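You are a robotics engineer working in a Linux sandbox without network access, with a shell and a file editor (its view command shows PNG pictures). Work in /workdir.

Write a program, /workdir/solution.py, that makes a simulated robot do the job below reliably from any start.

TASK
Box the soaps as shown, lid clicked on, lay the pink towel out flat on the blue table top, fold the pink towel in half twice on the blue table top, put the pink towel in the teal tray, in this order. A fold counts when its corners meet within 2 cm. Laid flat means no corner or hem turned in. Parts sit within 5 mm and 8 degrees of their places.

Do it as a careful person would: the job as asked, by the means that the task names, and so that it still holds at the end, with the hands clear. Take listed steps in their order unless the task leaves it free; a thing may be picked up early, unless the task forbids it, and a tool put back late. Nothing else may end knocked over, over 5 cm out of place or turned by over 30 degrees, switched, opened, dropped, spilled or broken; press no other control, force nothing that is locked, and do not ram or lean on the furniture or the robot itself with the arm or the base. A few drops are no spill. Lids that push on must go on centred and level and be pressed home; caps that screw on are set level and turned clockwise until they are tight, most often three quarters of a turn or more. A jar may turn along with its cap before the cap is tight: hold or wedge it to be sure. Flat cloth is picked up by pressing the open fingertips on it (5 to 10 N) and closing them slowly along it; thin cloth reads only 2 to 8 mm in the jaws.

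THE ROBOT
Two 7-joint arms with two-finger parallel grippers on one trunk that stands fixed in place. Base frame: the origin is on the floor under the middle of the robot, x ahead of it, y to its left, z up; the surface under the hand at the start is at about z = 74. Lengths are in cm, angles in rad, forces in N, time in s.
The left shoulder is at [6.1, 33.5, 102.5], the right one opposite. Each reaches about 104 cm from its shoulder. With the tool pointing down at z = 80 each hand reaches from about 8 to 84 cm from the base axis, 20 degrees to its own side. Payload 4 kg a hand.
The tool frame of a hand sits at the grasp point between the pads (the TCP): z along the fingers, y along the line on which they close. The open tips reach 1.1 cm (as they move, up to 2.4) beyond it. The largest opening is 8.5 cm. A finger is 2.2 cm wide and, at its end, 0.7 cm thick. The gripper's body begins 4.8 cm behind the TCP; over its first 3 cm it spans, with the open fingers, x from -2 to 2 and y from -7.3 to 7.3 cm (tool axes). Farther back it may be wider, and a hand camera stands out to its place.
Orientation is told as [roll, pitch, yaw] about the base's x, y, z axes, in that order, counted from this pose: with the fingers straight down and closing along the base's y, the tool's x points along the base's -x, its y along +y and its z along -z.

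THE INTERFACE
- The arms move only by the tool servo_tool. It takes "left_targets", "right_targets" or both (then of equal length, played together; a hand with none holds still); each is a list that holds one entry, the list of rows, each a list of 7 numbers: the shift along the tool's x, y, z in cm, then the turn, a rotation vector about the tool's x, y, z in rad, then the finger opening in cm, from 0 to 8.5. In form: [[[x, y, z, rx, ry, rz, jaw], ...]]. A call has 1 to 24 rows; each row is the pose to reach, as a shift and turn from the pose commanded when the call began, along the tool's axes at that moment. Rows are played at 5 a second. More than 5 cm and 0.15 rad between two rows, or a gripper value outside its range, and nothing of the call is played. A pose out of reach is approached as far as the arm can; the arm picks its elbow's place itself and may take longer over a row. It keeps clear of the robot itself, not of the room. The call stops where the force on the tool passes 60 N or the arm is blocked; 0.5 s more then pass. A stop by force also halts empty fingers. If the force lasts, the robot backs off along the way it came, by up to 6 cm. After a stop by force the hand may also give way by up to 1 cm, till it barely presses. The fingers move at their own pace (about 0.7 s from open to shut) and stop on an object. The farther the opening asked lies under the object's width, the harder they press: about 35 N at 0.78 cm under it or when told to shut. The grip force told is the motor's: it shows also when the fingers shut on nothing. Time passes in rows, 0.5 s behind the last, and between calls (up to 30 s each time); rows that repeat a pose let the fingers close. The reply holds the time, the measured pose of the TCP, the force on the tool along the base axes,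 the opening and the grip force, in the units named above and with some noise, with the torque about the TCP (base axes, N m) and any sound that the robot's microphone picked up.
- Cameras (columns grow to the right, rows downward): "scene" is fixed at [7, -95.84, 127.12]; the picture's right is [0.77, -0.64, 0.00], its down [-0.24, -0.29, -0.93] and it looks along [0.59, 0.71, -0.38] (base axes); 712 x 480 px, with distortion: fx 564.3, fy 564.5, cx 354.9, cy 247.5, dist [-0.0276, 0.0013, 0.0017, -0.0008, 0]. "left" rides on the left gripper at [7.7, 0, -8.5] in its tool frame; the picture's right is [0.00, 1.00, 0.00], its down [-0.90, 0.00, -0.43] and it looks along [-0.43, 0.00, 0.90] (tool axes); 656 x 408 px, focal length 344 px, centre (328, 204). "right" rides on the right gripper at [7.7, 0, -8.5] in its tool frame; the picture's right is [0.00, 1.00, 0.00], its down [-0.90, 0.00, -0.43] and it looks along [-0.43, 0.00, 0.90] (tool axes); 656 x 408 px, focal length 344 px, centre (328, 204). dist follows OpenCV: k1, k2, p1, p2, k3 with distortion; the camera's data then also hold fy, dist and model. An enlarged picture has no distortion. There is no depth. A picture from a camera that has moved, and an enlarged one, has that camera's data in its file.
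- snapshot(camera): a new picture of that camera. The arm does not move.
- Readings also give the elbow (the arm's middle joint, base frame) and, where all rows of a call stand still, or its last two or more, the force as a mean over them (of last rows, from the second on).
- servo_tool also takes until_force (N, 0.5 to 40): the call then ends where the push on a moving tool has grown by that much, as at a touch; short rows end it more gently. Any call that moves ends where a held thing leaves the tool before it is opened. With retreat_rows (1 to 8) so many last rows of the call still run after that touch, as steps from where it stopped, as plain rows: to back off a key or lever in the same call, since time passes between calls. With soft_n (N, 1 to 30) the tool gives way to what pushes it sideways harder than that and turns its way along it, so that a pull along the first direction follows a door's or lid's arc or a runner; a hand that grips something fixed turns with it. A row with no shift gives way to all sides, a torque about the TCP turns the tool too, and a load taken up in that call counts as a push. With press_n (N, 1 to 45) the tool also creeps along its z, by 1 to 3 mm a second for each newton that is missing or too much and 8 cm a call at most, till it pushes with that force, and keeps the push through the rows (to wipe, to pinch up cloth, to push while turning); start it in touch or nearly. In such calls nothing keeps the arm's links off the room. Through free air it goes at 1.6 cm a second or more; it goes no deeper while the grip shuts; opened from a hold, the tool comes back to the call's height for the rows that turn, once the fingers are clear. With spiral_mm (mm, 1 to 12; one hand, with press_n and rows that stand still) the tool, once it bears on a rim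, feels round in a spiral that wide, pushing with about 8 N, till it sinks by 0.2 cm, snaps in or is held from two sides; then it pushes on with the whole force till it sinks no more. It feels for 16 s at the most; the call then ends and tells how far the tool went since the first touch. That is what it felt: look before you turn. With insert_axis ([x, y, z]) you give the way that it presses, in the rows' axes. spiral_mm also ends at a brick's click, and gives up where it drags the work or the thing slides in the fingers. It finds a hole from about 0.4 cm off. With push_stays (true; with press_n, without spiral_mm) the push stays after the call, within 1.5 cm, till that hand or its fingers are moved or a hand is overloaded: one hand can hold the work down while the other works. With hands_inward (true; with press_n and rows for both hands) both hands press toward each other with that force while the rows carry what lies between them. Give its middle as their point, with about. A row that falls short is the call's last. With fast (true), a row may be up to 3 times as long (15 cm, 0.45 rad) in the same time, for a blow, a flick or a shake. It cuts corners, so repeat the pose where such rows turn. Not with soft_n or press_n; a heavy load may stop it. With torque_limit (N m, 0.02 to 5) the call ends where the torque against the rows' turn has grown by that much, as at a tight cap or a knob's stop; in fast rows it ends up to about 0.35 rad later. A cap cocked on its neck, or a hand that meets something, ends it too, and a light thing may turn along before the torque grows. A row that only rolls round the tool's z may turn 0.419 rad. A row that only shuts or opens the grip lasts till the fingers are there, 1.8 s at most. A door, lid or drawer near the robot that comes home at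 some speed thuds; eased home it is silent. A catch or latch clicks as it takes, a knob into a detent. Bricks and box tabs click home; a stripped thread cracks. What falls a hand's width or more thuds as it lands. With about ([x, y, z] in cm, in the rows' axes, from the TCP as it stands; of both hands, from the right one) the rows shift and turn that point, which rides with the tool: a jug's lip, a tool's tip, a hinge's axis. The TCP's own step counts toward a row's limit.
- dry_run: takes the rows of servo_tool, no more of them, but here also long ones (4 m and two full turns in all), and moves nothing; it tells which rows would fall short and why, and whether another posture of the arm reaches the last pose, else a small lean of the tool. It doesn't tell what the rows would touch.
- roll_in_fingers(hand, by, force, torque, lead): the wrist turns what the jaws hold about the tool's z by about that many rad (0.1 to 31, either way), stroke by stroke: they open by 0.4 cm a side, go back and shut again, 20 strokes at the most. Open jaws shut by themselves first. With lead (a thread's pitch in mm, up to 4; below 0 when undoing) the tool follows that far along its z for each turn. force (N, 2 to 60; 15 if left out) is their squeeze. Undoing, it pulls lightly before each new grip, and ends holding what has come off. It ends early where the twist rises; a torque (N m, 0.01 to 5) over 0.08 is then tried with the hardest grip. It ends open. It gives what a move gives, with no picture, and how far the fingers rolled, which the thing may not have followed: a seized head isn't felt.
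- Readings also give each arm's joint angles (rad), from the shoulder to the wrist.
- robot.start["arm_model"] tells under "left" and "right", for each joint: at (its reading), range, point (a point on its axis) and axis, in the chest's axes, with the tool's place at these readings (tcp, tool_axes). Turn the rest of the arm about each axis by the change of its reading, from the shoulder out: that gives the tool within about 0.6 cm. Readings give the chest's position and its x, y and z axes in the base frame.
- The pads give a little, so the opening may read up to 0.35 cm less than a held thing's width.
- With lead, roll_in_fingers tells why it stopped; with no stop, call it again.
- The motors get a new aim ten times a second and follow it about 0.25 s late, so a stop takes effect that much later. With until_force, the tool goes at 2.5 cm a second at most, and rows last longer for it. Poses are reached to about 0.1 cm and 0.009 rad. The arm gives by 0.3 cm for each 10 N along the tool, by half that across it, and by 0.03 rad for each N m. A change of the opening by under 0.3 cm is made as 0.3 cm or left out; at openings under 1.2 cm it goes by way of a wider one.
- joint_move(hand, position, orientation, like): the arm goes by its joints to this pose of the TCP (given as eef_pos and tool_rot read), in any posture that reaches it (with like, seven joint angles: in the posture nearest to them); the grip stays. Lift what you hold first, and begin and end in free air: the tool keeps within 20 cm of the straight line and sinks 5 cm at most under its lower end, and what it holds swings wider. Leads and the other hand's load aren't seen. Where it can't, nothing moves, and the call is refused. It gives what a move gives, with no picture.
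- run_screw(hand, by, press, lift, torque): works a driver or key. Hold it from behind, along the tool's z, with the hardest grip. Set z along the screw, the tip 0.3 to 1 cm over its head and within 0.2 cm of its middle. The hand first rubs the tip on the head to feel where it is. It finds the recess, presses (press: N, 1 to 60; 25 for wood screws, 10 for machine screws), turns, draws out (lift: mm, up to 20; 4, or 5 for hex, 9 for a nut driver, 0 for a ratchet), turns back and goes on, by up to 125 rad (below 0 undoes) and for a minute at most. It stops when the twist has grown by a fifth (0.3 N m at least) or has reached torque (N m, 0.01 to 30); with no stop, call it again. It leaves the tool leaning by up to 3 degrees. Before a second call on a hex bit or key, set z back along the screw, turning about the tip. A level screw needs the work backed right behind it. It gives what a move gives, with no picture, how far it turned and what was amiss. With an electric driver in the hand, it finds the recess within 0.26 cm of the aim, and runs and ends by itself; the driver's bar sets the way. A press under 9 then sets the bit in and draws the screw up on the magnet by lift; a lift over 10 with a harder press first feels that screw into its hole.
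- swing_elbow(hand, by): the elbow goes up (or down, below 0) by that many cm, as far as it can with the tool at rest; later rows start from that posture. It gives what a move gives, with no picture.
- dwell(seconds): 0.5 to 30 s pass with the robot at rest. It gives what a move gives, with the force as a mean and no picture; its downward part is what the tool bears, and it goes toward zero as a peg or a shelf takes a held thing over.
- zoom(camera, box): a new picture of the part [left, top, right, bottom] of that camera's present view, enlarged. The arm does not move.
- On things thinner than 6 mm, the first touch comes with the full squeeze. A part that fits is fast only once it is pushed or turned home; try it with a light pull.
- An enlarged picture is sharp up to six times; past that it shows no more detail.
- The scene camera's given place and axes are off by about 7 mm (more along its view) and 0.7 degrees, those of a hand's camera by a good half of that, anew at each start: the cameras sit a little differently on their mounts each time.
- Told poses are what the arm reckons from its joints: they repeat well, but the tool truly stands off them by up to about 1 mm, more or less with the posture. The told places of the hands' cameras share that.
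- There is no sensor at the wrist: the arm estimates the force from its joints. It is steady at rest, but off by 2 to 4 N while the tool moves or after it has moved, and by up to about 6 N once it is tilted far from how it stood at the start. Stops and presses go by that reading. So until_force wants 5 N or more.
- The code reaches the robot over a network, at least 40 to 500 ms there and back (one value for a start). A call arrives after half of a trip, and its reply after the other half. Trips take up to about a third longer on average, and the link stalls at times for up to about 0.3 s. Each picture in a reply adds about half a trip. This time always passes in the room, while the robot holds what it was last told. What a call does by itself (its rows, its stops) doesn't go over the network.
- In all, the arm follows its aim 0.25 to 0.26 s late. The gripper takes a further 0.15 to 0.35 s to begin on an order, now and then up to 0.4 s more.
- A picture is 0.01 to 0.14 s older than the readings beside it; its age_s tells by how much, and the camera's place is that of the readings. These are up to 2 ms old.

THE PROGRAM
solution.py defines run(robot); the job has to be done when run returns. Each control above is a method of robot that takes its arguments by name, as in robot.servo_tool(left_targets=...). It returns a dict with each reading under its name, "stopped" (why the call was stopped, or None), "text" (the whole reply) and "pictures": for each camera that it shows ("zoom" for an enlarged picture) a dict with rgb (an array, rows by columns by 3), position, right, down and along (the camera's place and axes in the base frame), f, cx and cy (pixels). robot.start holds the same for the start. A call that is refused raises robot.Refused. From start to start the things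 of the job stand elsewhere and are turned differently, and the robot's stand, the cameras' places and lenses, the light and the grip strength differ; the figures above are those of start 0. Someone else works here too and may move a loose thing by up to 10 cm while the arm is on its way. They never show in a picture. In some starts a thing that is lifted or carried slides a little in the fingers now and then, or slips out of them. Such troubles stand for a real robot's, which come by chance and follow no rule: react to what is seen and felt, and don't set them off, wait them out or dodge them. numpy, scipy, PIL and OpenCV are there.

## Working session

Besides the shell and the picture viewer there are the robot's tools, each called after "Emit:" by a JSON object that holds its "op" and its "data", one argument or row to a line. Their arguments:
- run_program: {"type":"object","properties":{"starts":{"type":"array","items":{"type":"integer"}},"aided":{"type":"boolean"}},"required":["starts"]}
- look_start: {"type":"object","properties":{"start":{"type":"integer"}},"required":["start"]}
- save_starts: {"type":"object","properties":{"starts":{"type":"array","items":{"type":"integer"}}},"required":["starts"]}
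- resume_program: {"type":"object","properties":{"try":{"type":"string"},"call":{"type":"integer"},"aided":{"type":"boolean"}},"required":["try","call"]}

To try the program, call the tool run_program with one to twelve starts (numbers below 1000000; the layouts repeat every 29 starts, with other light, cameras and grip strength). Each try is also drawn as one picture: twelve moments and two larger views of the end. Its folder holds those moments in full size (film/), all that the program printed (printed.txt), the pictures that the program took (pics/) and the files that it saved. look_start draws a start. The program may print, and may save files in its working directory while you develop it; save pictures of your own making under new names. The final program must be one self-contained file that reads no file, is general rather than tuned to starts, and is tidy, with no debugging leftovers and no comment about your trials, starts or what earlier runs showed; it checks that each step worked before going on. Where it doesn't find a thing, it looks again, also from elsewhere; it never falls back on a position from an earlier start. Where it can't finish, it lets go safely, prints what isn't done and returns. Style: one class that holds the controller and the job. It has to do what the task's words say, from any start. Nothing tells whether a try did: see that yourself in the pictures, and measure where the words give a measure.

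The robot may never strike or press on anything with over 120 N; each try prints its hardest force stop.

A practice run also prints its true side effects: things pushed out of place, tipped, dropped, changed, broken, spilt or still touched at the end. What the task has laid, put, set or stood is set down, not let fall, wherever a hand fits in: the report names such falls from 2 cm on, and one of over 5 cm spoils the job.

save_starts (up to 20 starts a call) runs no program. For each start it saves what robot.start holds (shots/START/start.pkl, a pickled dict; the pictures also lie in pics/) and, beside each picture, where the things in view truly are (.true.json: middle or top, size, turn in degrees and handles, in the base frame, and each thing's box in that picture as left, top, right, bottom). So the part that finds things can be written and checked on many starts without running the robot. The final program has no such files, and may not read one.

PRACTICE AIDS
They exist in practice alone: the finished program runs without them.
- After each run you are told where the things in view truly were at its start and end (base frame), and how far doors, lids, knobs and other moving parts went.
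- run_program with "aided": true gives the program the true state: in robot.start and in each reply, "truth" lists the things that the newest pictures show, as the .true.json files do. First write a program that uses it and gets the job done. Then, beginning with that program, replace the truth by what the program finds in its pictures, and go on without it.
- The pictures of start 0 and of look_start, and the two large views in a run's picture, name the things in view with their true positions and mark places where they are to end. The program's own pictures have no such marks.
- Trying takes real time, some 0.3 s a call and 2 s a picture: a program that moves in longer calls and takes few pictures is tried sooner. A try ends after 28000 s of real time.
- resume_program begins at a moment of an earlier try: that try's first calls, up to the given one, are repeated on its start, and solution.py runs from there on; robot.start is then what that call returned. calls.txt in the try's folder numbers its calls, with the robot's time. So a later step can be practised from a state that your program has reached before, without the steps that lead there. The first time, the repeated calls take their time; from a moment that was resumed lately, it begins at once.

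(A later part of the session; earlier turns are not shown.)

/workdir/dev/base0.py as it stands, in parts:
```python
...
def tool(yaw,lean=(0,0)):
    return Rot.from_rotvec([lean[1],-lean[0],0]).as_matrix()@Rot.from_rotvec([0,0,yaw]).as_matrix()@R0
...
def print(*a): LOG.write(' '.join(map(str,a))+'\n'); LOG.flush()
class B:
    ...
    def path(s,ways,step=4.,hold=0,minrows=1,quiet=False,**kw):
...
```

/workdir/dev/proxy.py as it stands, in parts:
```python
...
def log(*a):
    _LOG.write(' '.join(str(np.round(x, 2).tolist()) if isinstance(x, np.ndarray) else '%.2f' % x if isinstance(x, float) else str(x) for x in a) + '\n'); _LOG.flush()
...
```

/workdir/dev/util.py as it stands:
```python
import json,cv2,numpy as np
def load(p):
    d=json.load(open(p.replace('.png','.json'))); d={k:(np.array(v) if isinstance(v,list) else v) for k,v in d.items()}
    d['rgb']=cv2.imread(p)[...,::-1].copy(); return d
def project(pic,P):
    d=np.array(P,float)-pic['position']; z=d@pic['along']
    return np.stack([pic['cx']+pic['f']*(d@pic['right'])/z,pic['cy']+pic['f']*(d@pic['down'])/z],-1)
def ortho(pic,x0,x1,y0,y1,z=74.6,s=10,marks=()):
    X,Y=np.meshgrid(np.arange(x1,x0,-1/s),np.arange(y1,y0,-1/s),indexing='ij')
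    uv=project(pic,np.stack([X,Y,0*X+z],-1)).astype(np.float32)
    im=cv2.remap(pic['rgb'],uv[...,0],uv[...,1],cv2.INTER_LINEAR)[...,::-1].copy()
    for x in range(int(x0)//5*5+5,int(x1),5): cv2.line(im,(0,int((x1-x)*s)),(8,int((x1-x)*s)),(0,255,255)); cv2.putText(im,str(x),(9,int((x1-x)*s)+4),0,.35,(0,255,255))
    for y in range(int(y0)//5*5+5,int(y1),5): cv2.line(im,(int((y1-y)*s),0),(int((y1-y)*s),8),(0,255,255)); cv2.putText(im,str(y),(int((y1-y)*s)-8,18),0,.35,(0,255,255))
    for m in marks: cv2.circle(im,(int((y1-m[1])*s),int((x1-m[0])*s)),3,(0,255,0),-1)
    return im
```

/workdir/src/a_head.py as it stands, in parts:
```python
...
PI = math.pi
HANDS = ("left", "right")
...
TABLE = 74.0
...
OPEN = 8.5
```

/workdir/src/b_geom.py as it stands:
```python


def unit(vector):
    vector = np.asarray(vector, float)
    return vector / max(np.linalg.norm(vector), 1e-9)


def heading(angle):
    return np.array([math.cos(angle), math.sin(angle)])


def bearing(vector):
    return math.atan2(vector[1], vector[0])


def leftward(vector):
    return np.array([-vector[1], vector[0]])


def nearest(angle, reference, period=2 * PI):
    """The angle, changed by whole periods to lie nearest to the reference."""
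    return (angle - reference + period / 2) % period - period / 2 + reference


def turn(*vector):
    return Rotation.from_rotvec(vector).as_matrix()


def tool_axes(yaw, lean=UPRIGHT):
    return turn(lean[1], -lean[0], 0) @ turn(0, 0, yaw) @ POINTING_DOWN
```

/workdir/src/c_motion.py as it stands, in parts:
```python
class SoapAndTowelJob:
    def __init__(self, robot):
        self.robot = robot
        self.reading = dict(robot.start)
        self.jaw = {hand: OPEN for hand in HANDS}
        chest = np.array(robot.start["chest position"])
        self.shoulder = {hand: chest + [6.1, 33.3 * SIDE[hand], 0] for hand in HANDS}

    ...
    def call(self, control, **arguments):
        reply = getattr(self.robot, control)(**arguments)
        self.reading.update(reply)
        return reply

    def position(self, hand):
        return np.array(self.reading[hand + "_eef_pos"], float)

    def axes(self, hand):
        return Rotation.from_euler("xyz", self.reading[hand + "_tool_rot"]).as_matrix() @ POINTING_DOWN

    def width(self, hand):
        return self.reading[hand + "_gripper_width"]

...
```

View /workdir/tmp/z.png

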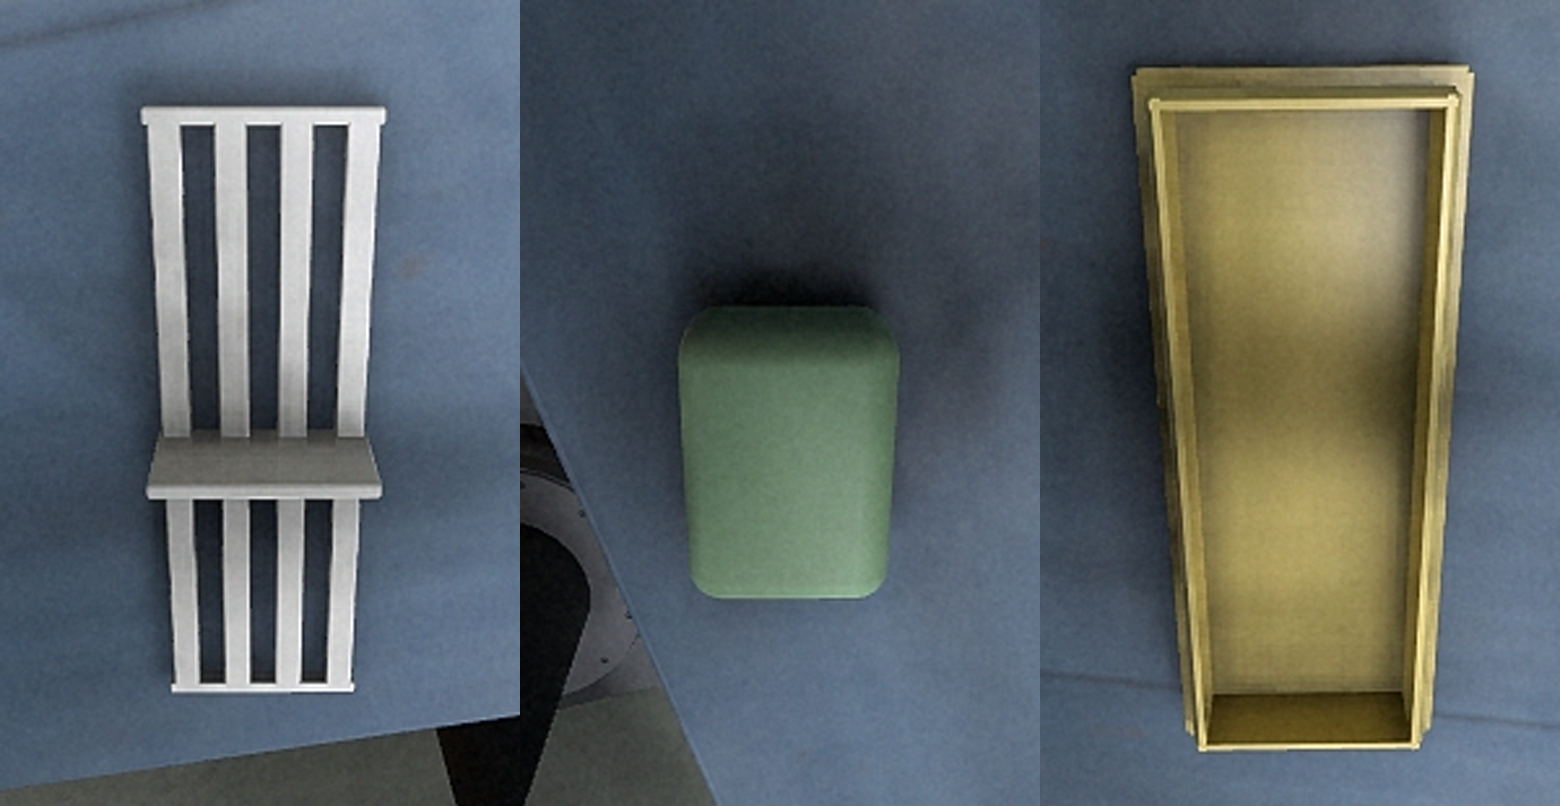

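View /workdir/tmp/m.png

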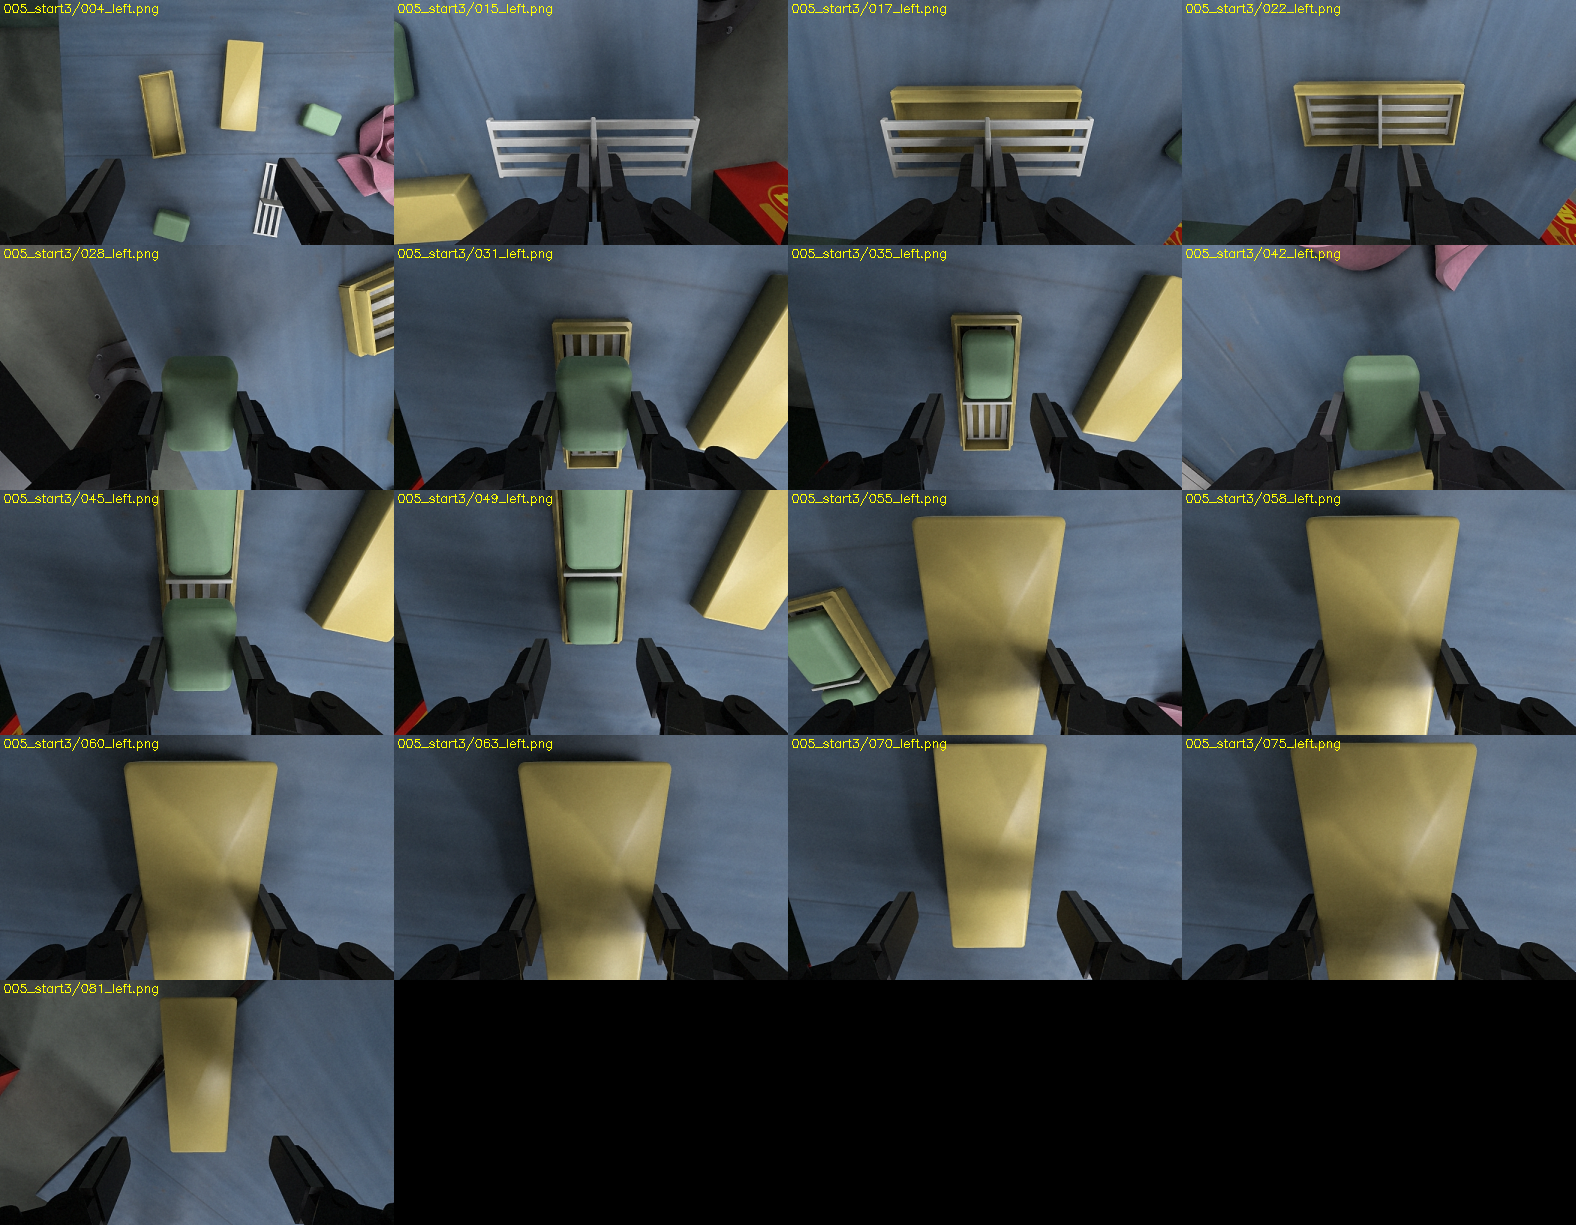

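```bash
cd /workdir; cat > src/b2_shapes.py <<'E'


def frame(position, axes):
    matrix = np.eye(4)
    matrix[:3, :3], matrix[:3, 3] = axes, position
    return matrix


def lying(point, yaw, height=TABLE):
    """The frame of a thing that stands level, with its foot at this height."""
    return frame([point[0], point[1], height], turn(0, 0, yaw))


def nudge(change):
    return frame(change[:3], turn(*change[3:]))


def carry(matrix, points):
    return np.asarray(points, float) @ matrix[:3, :3].T + matrix[:3, 3]


def yaw_of(matrix):
    return bearing(matrix[:2, 0])


def block(length, width, foot, top, radius=0.0, upright_edges_only=False):
    """Points whose hull is a box with rounded edges."""
    rounding = radius * np.array([1, 1, not upright_edges_only])
    half = np.array([length, width, top - foot]) / 2 - rounding
    bulges = np.array([unit(way) for way in itertools.product((0, 1), repeat=3) if any(way)]) * rounding
    points = [np.array(signs) * (half + bulges) for signs in itertools.product((-1, 1), repeat=3)]
    return np.unique(np.concatenate(points) + [0, 0, (foot + top) / 2], axis=0)


def kind(colour, size, *pieces):
    return Record(colour=colour, size=np.array(size), pieces=pieces)


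KINDS = {
    "dish": kind("yellow", (14.4, 5.8, 2.2), block(14.4, 5.8, 0, 1.2), block(13.9, 5.3, 1.2, 2.2)),
    "lid": kind("yellow", (14.4, 5.8, 2.8), block(14.4, 5.8, 0, 2.8, 0.2)),
    "grid": kind("white", (13.0, 4.4, 2.8), block(13.0, 4.2, 0, 0.5), block(0.3, 4.4, 0.5, 2.8)),
    "soap": kind("green", (5.8, 4.1, 2.5), block(5.8, 4.1, 0, 2.5, 0.7)),
    "tray": kind("teal", (22.0, 26.0, 3.5), block(22.0, 26.0, 0, 3.5, 2.0, True)),
}
LEAFLET = np.array([13.5, 42.0, 26.5])      # how far its top leans back, its width, its height

# Hues (degrees) of log(red / green), log(blue / green), once the table top has TABLE_TINT.
TABLE_TINT = np.array([-0.18, 0.0, 0.16])
HUES = {"pink": (-15, 70), "blue": (105, 162), "teal": (162, 203), "green": (203, 257), "yellow": (257, 320)}
CELL = 0.25                                 # of the maps that pictures are turned into
ON_TABLE = np.array([3, 3, 0, 0, 0, 0.5])   # how far a fit may shift and turn a thing, in its own axes
E
cat > src/d_vision.py <<'E'

    # ------------------------------------------------------------------ pictures

    def look(self, hand):
        return self.develop(hand, self.call("snapshot", camera=hand)["pictures"][hand])

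    def develop(self, hand, picture):
        """A view: the picture, balanced on the table's colour, with a mask for each colour."""
        rgb = picture["rgb"].astype(np.float32) + 3
        smooth = cv2.GaussianBlur(rgb, (0, 0), 0.9)
        tint = np.log(smooth / smooth[..., 1:2])
        blueness = tint[..., 2] - tint[..., 0]
        table = (blueness > 0.15) & (tint[..., 2] > -0.4 * tint[..., 0] - 0.02) & (tint[..., 0] < -0.04)
        table &= smooth[..., 1] > 45
        if hand not in self.cast:
            self.cast[hand] = np.median(tint[table], axis=0) - TABLE_TINT
        tint -= self.cast[hand]
        hue = (np.degrees(np.arctan2(tint[..., 2], tint[..., 0])) + 30) % 360 - 30
        strength = np.hypot(tint[..., 0], tint[..., 2])
        masks = {colour: (hue > low) & (hue <= high) & (strength > 0.12) & (smooth.max(axis=2) > 32)
                 for colour, (low, high) in HUES.items()}
        level = np.median(smooth[..., 1][masks["blue"]]) if masks["blue"].sum() > 3000 else 100.0
        masks["white"] = (strength <= 0.12) & (smooth[..., 1] > 1.05 * level)
        return Record(hand=hand, rgb=rgb * np.exp(-self.cast[hand]).astype(np.float32) / level, masks=masks,
                      hidden=self.finger_mask(smooth[..., 1] < 0.75 * level, strength < 0.15),
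                      told=frame(picture["position"], np.array([picture[k] for k in ("right", "down", "along")]).T),
                      focal=picture["f"], centre=np.array([picture["cx"], picture["cy"]]))

    @staticmethod
    def finger_mask(dark, grey):
        """The dark grey things that reach in from the picture's lower edge."""
        mask = cv2.morphologyEx((dark & grey).astype(np.uint8), cv2.MORPH_OPEN, np.ones((3, 3)))
        mask[:int(0.55 * len(mask))] = 0
        labels = ndimage.label(cv2.morphologyEx(mask, cv2.MORPH_CLOSE, np.ones((7, 7))))[0]
        return ndimage.binary_dilation(np.isin(labels, labels[-1][labels[-1] > 0]), iterations=3)

    def camera(self, view):
        return view.told @ nudge(self.mount[view.hand])

    def project(self, view, points):
        camera = self.camera(view)
        seen = (np.asarray(points, float) - camera[:3, 3]) @ camera[:3, :3]
        return view.centre + view.focal * seen[..., :2] / np.maximum(seen[..., 2:], 0.5)

    def unproject(self, view, pixels, height):
        camera = self.camera(view)
        slopes = (np.asarray(pixels, float) - view.centre) / view.focal
        rays = np.concatenate([slopes, np.ones_like(slopes[..., :1])], axis=-1) @ camera[:3, :3].T
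        return camera[:3, 3] + rays * (height - camera[2, 3]) / rays[..., 2:]

    @staticmethod
    def sample(image, pixels, outside=0.0):
        pixels = pixels.astype(np.float32)
        return cv2.remap(image.astype(np.float32), pixels[..., 0], pixels[..., 1], cv2.INTER_LINEAR,
                         borderValue=outside)

    @staticmethod
    def cells(low, high, height):
        x, y = np.meshgrid(np.arange(low[0], high[0], CELL), np.arange(low[1], high[1], CELL), indexing="ij")
        return np.stack([x, y, np.full_like(x, height)], axis=-1)

    def vote(self, views, colour, cells):
        """For each cell: 1 where the views show this colour, -1 where another, 0 where none sees it."""
        total, count = 0.0, 0.0
        for view in views:
            pixels = self.project(view, cells)
            seen = self.sample(view.hidden, pixels, 1.0) < 0.5
            total = total + seen * (2 * self.sample(view.masks[colour], pixels) - 1)
            count = count + seen
        return total / np.maximum(count, 1)

    # ------------------------------------------------------------------ rigid things

    def outline(self, view, thing, reach):
        """Points on the thing's expected outline, and where the picture has that edge near them."""
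        model = KINDS[thing.kind]
        hulls = []
        for piece in model.pieces:
            pixels = self.project(view, carry(thing.frame, piece)).astype(np.float32)
            order = cv2.convexHull(pixels, returnPoints=False)[:, 0]
            hulls.append((piece[order], pixels[order]))
        points, normals = [np.zeros((0, 3))], [np.zeros((0, 2))]
        for corners, pixels in hulls:
            for k in range(len(corners)):
                side = pixels[k] - pixels[k - 1]
                count = min(int(np.linalg.norm(side) / 4), 60)
                shares = (np.arange(count)[:, None] + 0.5) / max(count, 1)
                points.append(corners[k - 1] + shares * (corners[k] - corners[k - 1]))
                normals.append(np.tile(-leftward(unit(side)), (count, 1)))
        points, normals = np.concatenate(points), np.concatenate(normals)
        pixels = self.project(view, carry(thing.frame, points))
        outer = [all(cv2.pointPolygonTest(hull, tuple(map(float, pixel)), False) < 0 for _, hull in hulls)
                 for pixel in pixels + 1.5 * normals]
        points, normals, pixels = points[outer], normals[outer], pixels[outer]
        if not len(points):
            return Record(points=points, normals=normals, pixels=pixels, visible=0, total=1)
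        steps = np.arange(-reach - 3, reach + 3.1, 0.5)
        probes = pixels[:, None] + steps[None, :, None] * normals[:, None]
        inside = self.sample(view.masks[model.colour], probes) > 0.5
        hidden = self.sample(view.hidden, probes, 1.0) > 0.2
        leaves = inside[:, :-5] & ~(inside | hidden)[:, 1:-4] & ~(inside | hidden)[:, 5:]
        leaves[:, :5] = False
        last = leaves.shape[1] - 1 - np.argmax(leaves[:, ::-1], axis=1)
        drop = np.maximum(-np.diff(self.sample(view.rgb @ CONTRAST[model.colour], probes), axis=1), 0) ** 2
        drop *= abs(np.arange(drop.shape[1]) - last[:, None]) <= 4
        offsets = (drop * (steps[:-1] + 0.25)).sum(axis=1) / np.maximum(drop.sum(axis=1), 1e-9)
        found = leaves.any(axis=1)
        return Record(points=points[found], normals=normals[found], total=len(points),
                      pixels=(pixels + offsets[:, None] * normals)[found],
                      visible=int((found | ~hidden[:, len(steps) // 2]).sum()))

    def fit(self, views, things, slack=ON_TABLE, reaches=(10, 5, 3, 2), calibrate=None):
        """Moves the things, and if asked that hand's camera mount, till their outlines lie on the edges.

        Each thing is told which share of its visible outline matches, and which share is visible.
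        """
        free = slack > 0
        starts = [thing.frame.copy() for thing in things]
        spread = np.concatenate([np.tile(slack[free], len(things)), MOUNT_SLACK if calibrate else []])
        guess = np.zeros(len(spread))
        if calibrate:
            guess[-6:] = self.mount[calibrate] / MOUNT_SLACK

        def misfit(values):
            changes = values * spread
            for k, thing in enumerate(things):
                change = np.zeros(6)
                change[free] = changes[k * free.sum():(k + 1) * free.sum()]
                thing.frame = starts[k] @ nudge(change)
            if calibrate:
                self.mount[calibrate] = changes[-6:]
            gaps = [((self.project(view, carry(thing.frame, edge.points)) - edge.pixels) * edge.normals).sum(axis=1)
                    for view, thing, edge in edges]
            return np.concatenate(gaps + [values])

        def soften(squares):
            scale = np.full(len(squares), (reach / 4) ** 2)
            scale[len(squares) - len(spread):] = 1e4
            ratio = 1 + squares / scale
            return np.array([scale * np.log(ratio), 1 / ratio, np.zeros_like(ratio)])

        for reach in reaches:
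            edges = [(view, thing, self.outline(view, thing, reach)) for view in views for thing in things]
            guess = least_squares(misfit, guess, loss=soften, diff_step=None, max_nfev=12, xtol=1e-3).x
            misfit(guess)
        for thing in things:
            own = [self.outline(view, thing, 1.5) for view in views]
            visible = sum(edge.visible for edge in own)
            thing.match = sum(len(edge.points) for edge in own) / max(visible, 1)
            thing.visible = visible / sum(edge.total for edge in own)

    def spot(self, views, name, count, low, high):
        """Up to so many level things of this kind within these bounds, the clearest first."""
        model = KINDS[name]
        cells = self.cells(low, high, TABLE + (0.5 if name == "grid" else 0.6 * model.size[2]))
        votes = self.vote(views, model.colour, cells).astype(np.float32)
        if name == "grid":
            votes = cv2.morphologyEx(votes, cv2.MORPH_CLOSE, np.ones((5, 5)))
        span = int((np.hypot(*model.size[:2]) / 2 + 1.5) / CELL)
        offsets = np.mgrid[-span:span + 1, -span:span + 1].transpose(1, 2, 0) * CELL
        yaws, scores = np.arange(0, PI, PI / 24), []
        for yaw in yaws:
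            beyond = (abs(offsets @ turn(0, 0, yaw)[:2, :2]) - model.size[:2] / 2).max(axis=-1)
            core, ring = beyond < 0, (beyond > 0.3) & (beyond < 1.3)
            pattern = (core / core.sum() - 0.7 * ring / ring.sum()).astype(np.float32)
            scores.append(cv2.filter2D(votes, -1, pattern, borderType=cv2.BORDER_CONSTANT))
        best, turned, things = np.max(scores, axis=0), np.argmax(scores, axis=0), []
        for _ in range(count + 2):
            peak = np.unravel_index(np.argmax(best), best.shape)
            if best[peak] < 0.55 or len(things) == count:
                break
            thing = Record(kind=name, frame=lying(cells[peak], yaws[turned[peak]]))
            best[(abs(carry(np.linalg.inv(thing.frame), cells)[..., :2]) < model.size[:2] / 2 + 1.5).all(axis=-1)] = 0
            self.fit(views, [thing], reaches=(14, 8, 5))
            things.append(thing)
        return things
E
cat >> src/b2_shapes.py <<'E'
MOUNT_SLACK = np.array([0.4, 0.4, 0.4, 0.007, 0.007, 0.007])
# Mixes of red, green and blue that are near zero on the table top and large on each colour.
CONTRAST = {colour: np.array(mix, np.float32) for colour, mix in {
    "yellow": (0.7, 0.35, -0.8), "green": (0.1, 1.0, -0.92), "teal": (-0.9, 1.1, -0.3), "white": (1.0, 0.3, -0.3)}.items()}
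E
python3 - <<'E'
import re
s=open('/workdir/src/c_motion.py').read()
s=s.replace("        self.shoulder =","        self.cast = {}\n        self.mount = {hand: np.zeros(6) for hand in HANDS}\n        self.shoulder =")
open('/workdir/src/c_motion.py','w').write(s)
E
cat > dev/off.py <<'E'
import sys,glob,time,pickle,types,os,json; sys.path.insert(0,'/workdir/dev')
from util import load
_F=[f for f in sorted(glob.glob('/workdir/src/*.py'))]
exec(''.join(open(f).read() for f in _F))
def job():
    return SoapAndTowelJob(types.SimpleNamespace(start={'chest position':[0,0,102.48]}))
def runpics(D):
    S=pickle.load(open(D+'/shots.pkl','rb')); F=sorted(glob.glob(D+'/pics/*.png')); out=[]
    k=0
    for s in S:
        for c in sorted(s['cams']):
            f=F[k]; k+=1
            assert c in f,(c,f)
            out.append(Record(f=f,cam=c,truth=s['truth'],reading=s['reading'],n=s['n']))
    return out
COL={'pink':(180,100,255),'blue':(160,80,30),'teal':(200,200,0),'green':(0,200,0),'yellow':(0,220,255),'white':(255,255,255)}
def labels(v):
    im=np.zeros(v.rgb.shape,np.uint8)
    for c,m in v.masks.items(): im[m]=COL[c]
    im[v.hidden]=im[v.hidden]//2+np.array([0,0,80],np.uint8); return im
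def bgr(v): return np.clip(v.rgb[...,::-1]*100,0,255).astype(np.uint8).copy()
def mont(ims,cols,scale=1,out='/workdir/tmp/m.png'):
    h=max(i.shape[0] for i in ims); w=max(i.shape[1] for i in ims)
    ims=[cv2.copyMakeBorder(i,0,h-i.shape[0],0,w-i.shape[1],0) for i in ims]
    while len(ims)%cols: ims.append(ims[0]*0)
    m=np.vstack([np.hstack(ims[i:i+cols]) for i in range(0,len(ims),cols)])
    cv2.imwrite(out,cv2.resize(m,None,fx=scale,fy=scale,interpolation=cv2.INTER_AREA))
E
cat > tmp/t1.py <<'E'
exec(open('/workdir/dev/off.py').read())
ims=[]
for D in('runs/018_start2','runs/018_start1'):
    j=job(); P=[p for p in runpics(D) if p.cam!='scene' and p.n>0]
    V=[j.develop(p.cam,load(p.f)) for p in P]
    ims+=[labels(V[k]) for k in(0,1,2,6,7,8,10,11)]
mont(ims,4,0.6)
E
python3 tmp/t1.py
```

```text
Traceback (most recent call last):
  File "/workdir/tmp/t1.py", line 1, in <module>
    exec(open('/workdir/dev/off.py').read())
    ~~~~^^^^^^^^^^^^^^^^^^^^^^^^^^^^^^^^^^^^
  File "<string>", line 4, in <module>
  File "<string>", line 66, in <module>
  File "<string>", line 56, in block
NameError: name 'unit' is not defined
```

View /workdir/tmp/m.png

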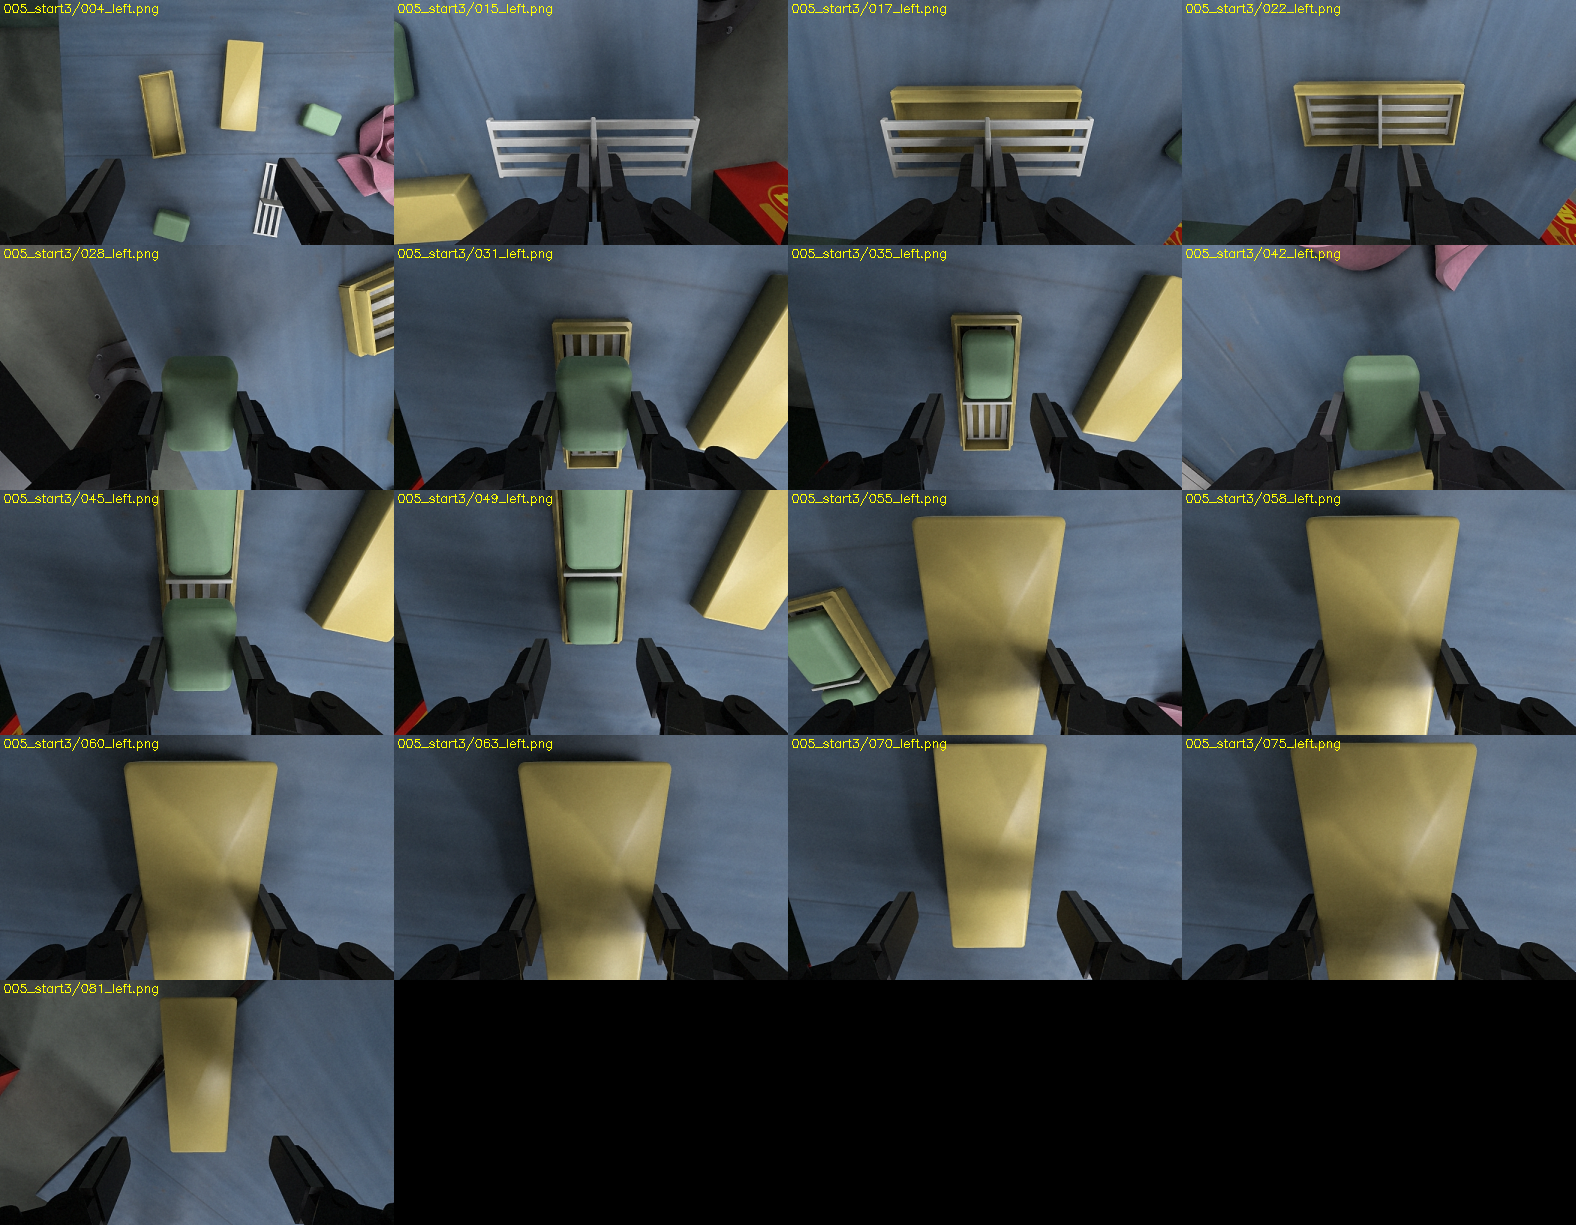

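```bash
cd /workdir; mv src/b_geom.py src/b1_geom.py; sed -i '1a import os as _o; _o.path.exists("/workdir/tmp/m.png") and _o.remove("/workdir/tmp/m.png")' dev/off.py; python3 tmp/t1.py
```

```text
(no output)
```

View /workdir/tmp/m.png

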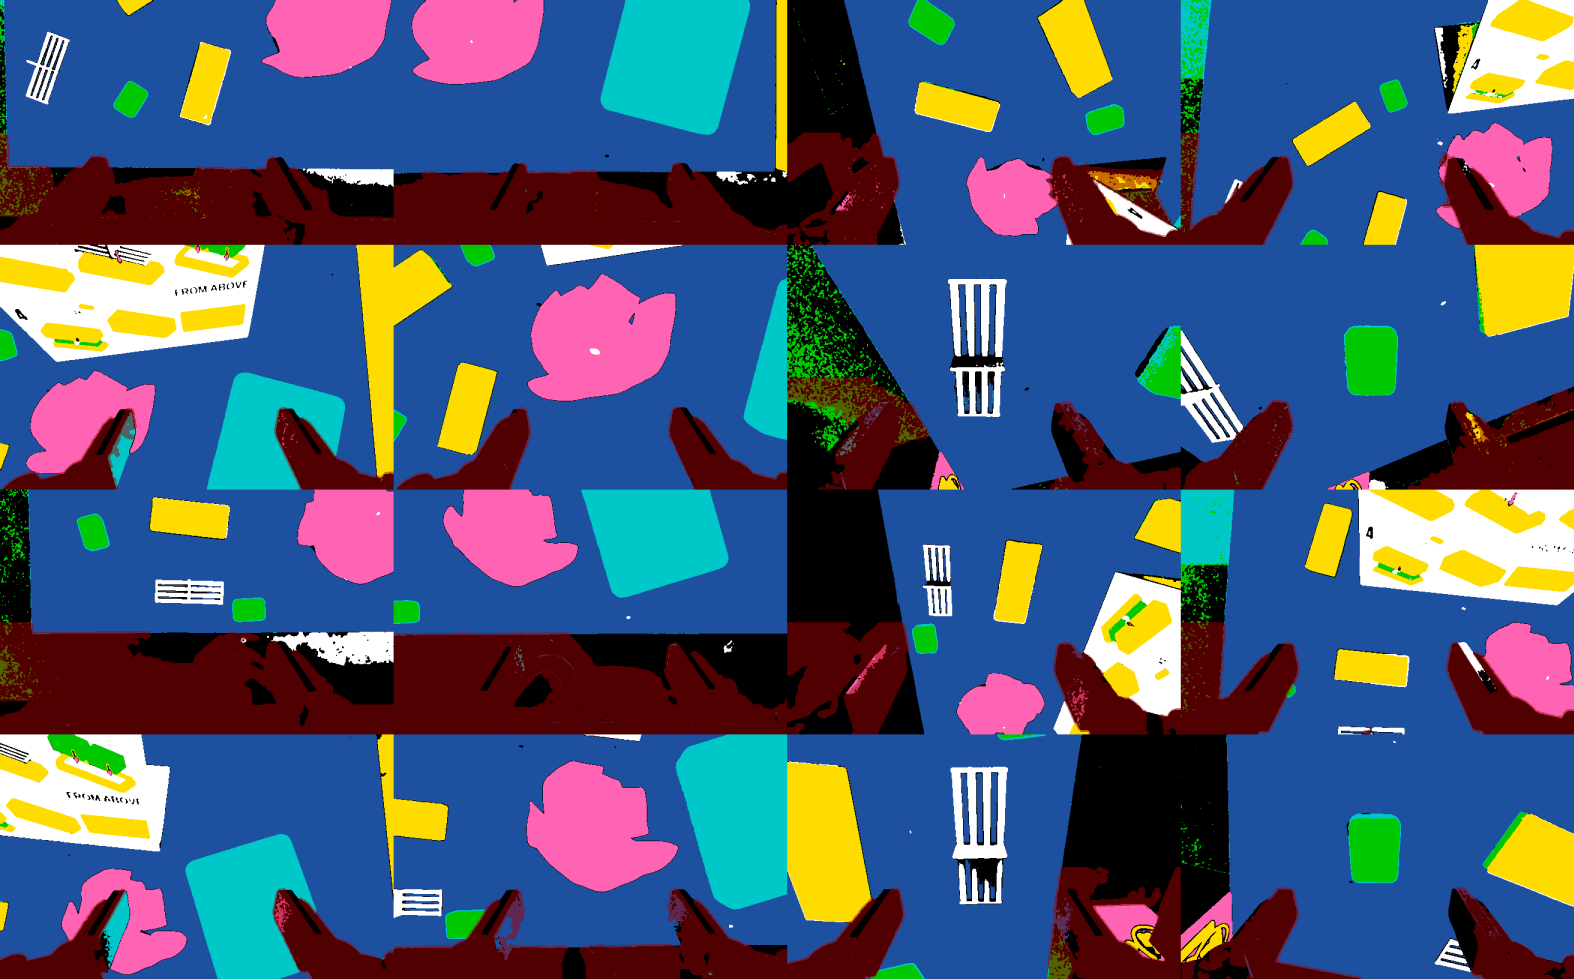

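```bash
cd /workdir; python3 - <<'E'
s=open('src/d_vision.py').read()
a=s.index("    @staticmethod\n    def finger_mask"); b=s.index("    def camera(self")
s=s[:a]+s[b:]
a=s.index("        return Record(hand=hand, rgb"); b=s.index("    def camera(self")
s=s[:a]+'''        view = Record(hand=hand, rgb=rgb * np.exp(-self.cast[hand]).astype(np.float32) / level, masks=masks,
                      told=frame(picture["position"], np.array([picture[k] for k in ("right", "down", "along")]).T),
                      focal=picture["f"], centre=np.array([picture["cx"], picture["cy"]]),
                      hidden=np.zeros(rgb.shape[:2], np.uint8))
        for piece in fingers(self.width(hand)):
            self.hide(view, carry(self.tool(hand), piece), 0.3)
        if self.leaflet is not None:
            self.hide(view, carry(self.leaflet, LEAFLET_HULL), 0.5)
        return view

    def hide(self, view, points, margin):
        """Marks the hull of these points as a part of the view that tells nothing."""
        points = (points[:, None] + margin * np.vstack([np.eye(3), -np.eye(3)])).reshape(-1, 3)
        pixels = np.clip(self.project(view, points), -9000, 9000).astype(np.int32)
        cv2.fillConvexPoly(view.hidden, cv2.convexHull(pixels), 1)

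'''+s[b:]
s=s.replace("inside = self.sample(view.masks[model.colour], probes) > 0.5","inside = self.sample(view.masks[model.colour] | view.masks[SHADED.get(model.colour, model.colour)], probes) > 0.5")
open('src/d_vision.py','w').write(s)
s=open('src/c_motion.py').read()
s=s.replace("        self.shoulder =","        self.leaflet = None\n        self.shoulder =")
s=s.replace("    def width(self","    def tool(self, hand):\n        return frame(self.position(hand), self.axes(hand))\n\n    def width(self")
open('src/c_motion.py','w').write(s)
s=open('src/b2_shapes.py').read()
s=s.replace("def kind(",'''def tip_length(jaw):
    """How far the fingertips reach beyond the TCP at this opening."""
    return 2.4 - 1.3 * (max(jaw, 0.0) / OPEN) ** 2.3


def fingers(jaw):
    """The pads and the links behind them, as convex pieces in the tool's frame."""
    face, tip = jaw / 2, tip_length(jaw)
    pad = [(1.1, face, tip), (1.1, face + 0.7, tip), (1.1, face, tip - 3.8), (1.1, face + 1.1, tip - 3.8)]
    link = [(1.4, face, tip - 3.5), (1.4, face + 1.4, tip - 3.5), (1.9, face, tip - 4.8),
            (1.4, face + 3.1, tip - 4.8), (1.4, 6.9, -7.0), (1.9, 1.0, -7.0)]
    return [np.concatenate([np.array(piece) * [front, side, 1] for front in (-1, 1)])
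            for piece in (pad, link) for side in (-1, 1)]


def kind(''')
s=s.replace("LEAFLET = np.array([13.5, 42.0, 26.5])      # how far its top leans back, its width, its height","""# The leaflet's frame is in the middle of its foot, with x to the back: the card's corners, then its base's.
LEAFLET_HULL = np.array([[x, y, z] for x, z in ((0, 0), (13.5, 26.5), (19.3, 0)) for y in (-21.0, 21.0)])""")
s=s.replace("CELL = 0.25","SHADED = {\"yellow\": \"green\", \"green\": \"teal\"}    # upright sides take on the table's blue\nCELL = 0.25")
open('src/b2_shapes.py','w').write(s)
E
cat >> dev/off.py <<'E'
def dev(j,p):
    j.reading.update(p.reading); return j.develop(p.cam,load(p.f))
NAME={'soap dish':'dish','soap dish lid':'lid','drain grid':'grid','green soap':'soap','teal tray':'tray'}
def truths(P):
    T={}
    for p in P:
        for t in p.truth or []:
            if t['name'] in NAME: T[(NAME[t['name']],tuple(t['centre']))]=t
    return [Record(kind=k,frame=lying(c,math.radians(t['yaw'])),true=np.array([c[0],c[1],math.radians(t['yaw'])])) for (k,c),t in T.items()]
def err(t): return np.round([*(t.frame[:2,3]-t.true[:2]),math.degrees(nearest(yaw_of(t.frame)-t.true[2],0,PI))],2).tolist()
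def draw(j,v,things,im=None,s=1):
    im=bgr(v) if im is None else im
    im=cv2.resize(im,None,fx=s,fy=s,interpolation=cv2.INTER_CUBIC)
    for t in things:
        for pc in KINDS[t.kind].pieces:
            h=cv2.convexHull(((j.project(v,carry(t.frame,pc))+.5)*s-.5).astype(np.float32))
            cv2.polylines(im,[np.clip(h*16,-1e5,1e5).astype(np.int32)],True,(0,0,255),1,cv2.LINE_AA,4)
    c,_=cv2.findContours(cv2.resize(v.hidden,None,fx=s,fy=s),0,1); cv2.drawContours(im,c,-1,(0,255,0),1)
    return im
E
cat > tmp/t1.py <<'E'
exec(open('/workdir/dev/off.py').read())
ims=[]
for D in sorted(glob.glob('runs/018*')):
    j=job(); P=[p for p in runpics(D) if p.cam!='scene' and p.n>0]
    V=[dev(j,p) for p in P]; T=truths(P)
    L=[v for v in V if v.hand=='left']; parts=[t for t in T if t.kind!='tray']
    t0=time.time(); j.fit(L[:4],parts,reaches=(14,10,6,3,2),calibrate='left'); print(D,np.round(j.mount['left']*[1,1,1,57,57,57],2),'%.1fs'%(time.time()-t0))
    print('  ',[(t.kind,err(t),round(t.match,2)) for t in parts])
    o=[]
    for v,k in zip(L[4:],('grid','soap','dish')):
        t=min([t for t in parts if t.kind==k],key=lambda t:np.linalg.norm(t.frame[:2,3]-v.told[:2,3])); j.fit([v],[t]); o.append((k,err(t),round(t.match,2)))
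    print('  close',o)
    j.fit(L,parts,reaches=(4,3,2),calibrate='left'); print('  all',np.round(j.mount['left']*[1,1,1,57,57,57],2),[(t.kind,err(t),round(t.match,2)) for t in parts])
    R=[v for v in V if v.hand=='right']; tray=[t for t in T if t.kind=='tray']
    j.fit(R[:4],tray,reaches=(14,10,6,3,2),calibrate='right'); print('  right',np.round(j.mount['right']*[1,1,1,57,57,57],2),err(tray[0]),round(tray[0].match,2))
    if D[-1] in '2': ims+=[draw(j,v,T) for v in (L[0],L[3],R[1],L[4],L[5],L[6])]
mont(ims,3,0.9)
E
python3 tmp/t1.py
```

```text
Traceback (most recent call last):
  File "/workdir/tmp/t1.py", line 5, in <module>
    V=[dev(j,p) for p in P]; T=truths(P)
       ~~~^^^^^
  File "<string>", line 30, in dev
  File "<string>", line 240, in develop
  File "<string>", line 160, in width
KeyError: 'left_gripper_width'
```

View /workdir/tmp/m.png

```text
The path /workdir/tmp/m.png does not exist. Please provide a valid path.
```

```bash
cd /workdir; python3 - <<'E'
import pickle
S=pickle.load(open('runs/018_start0/shots.pkl','rb')); print(S[1]['reading'])
E
cat runs/018_start0/calls.txt | head -8 | cut -c1-250
```

```text
{'stopped': None, 'taken': ''}
1 5.7 s servo_tool
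2 7.5 s servo_tool
3 7.9 s snapshot
4 8.6 s snapshot
5 13.0 s servo_tool
6 13.6 s snapshot
7 14.2 s snapshot
8 20.3 s servo_tool
```

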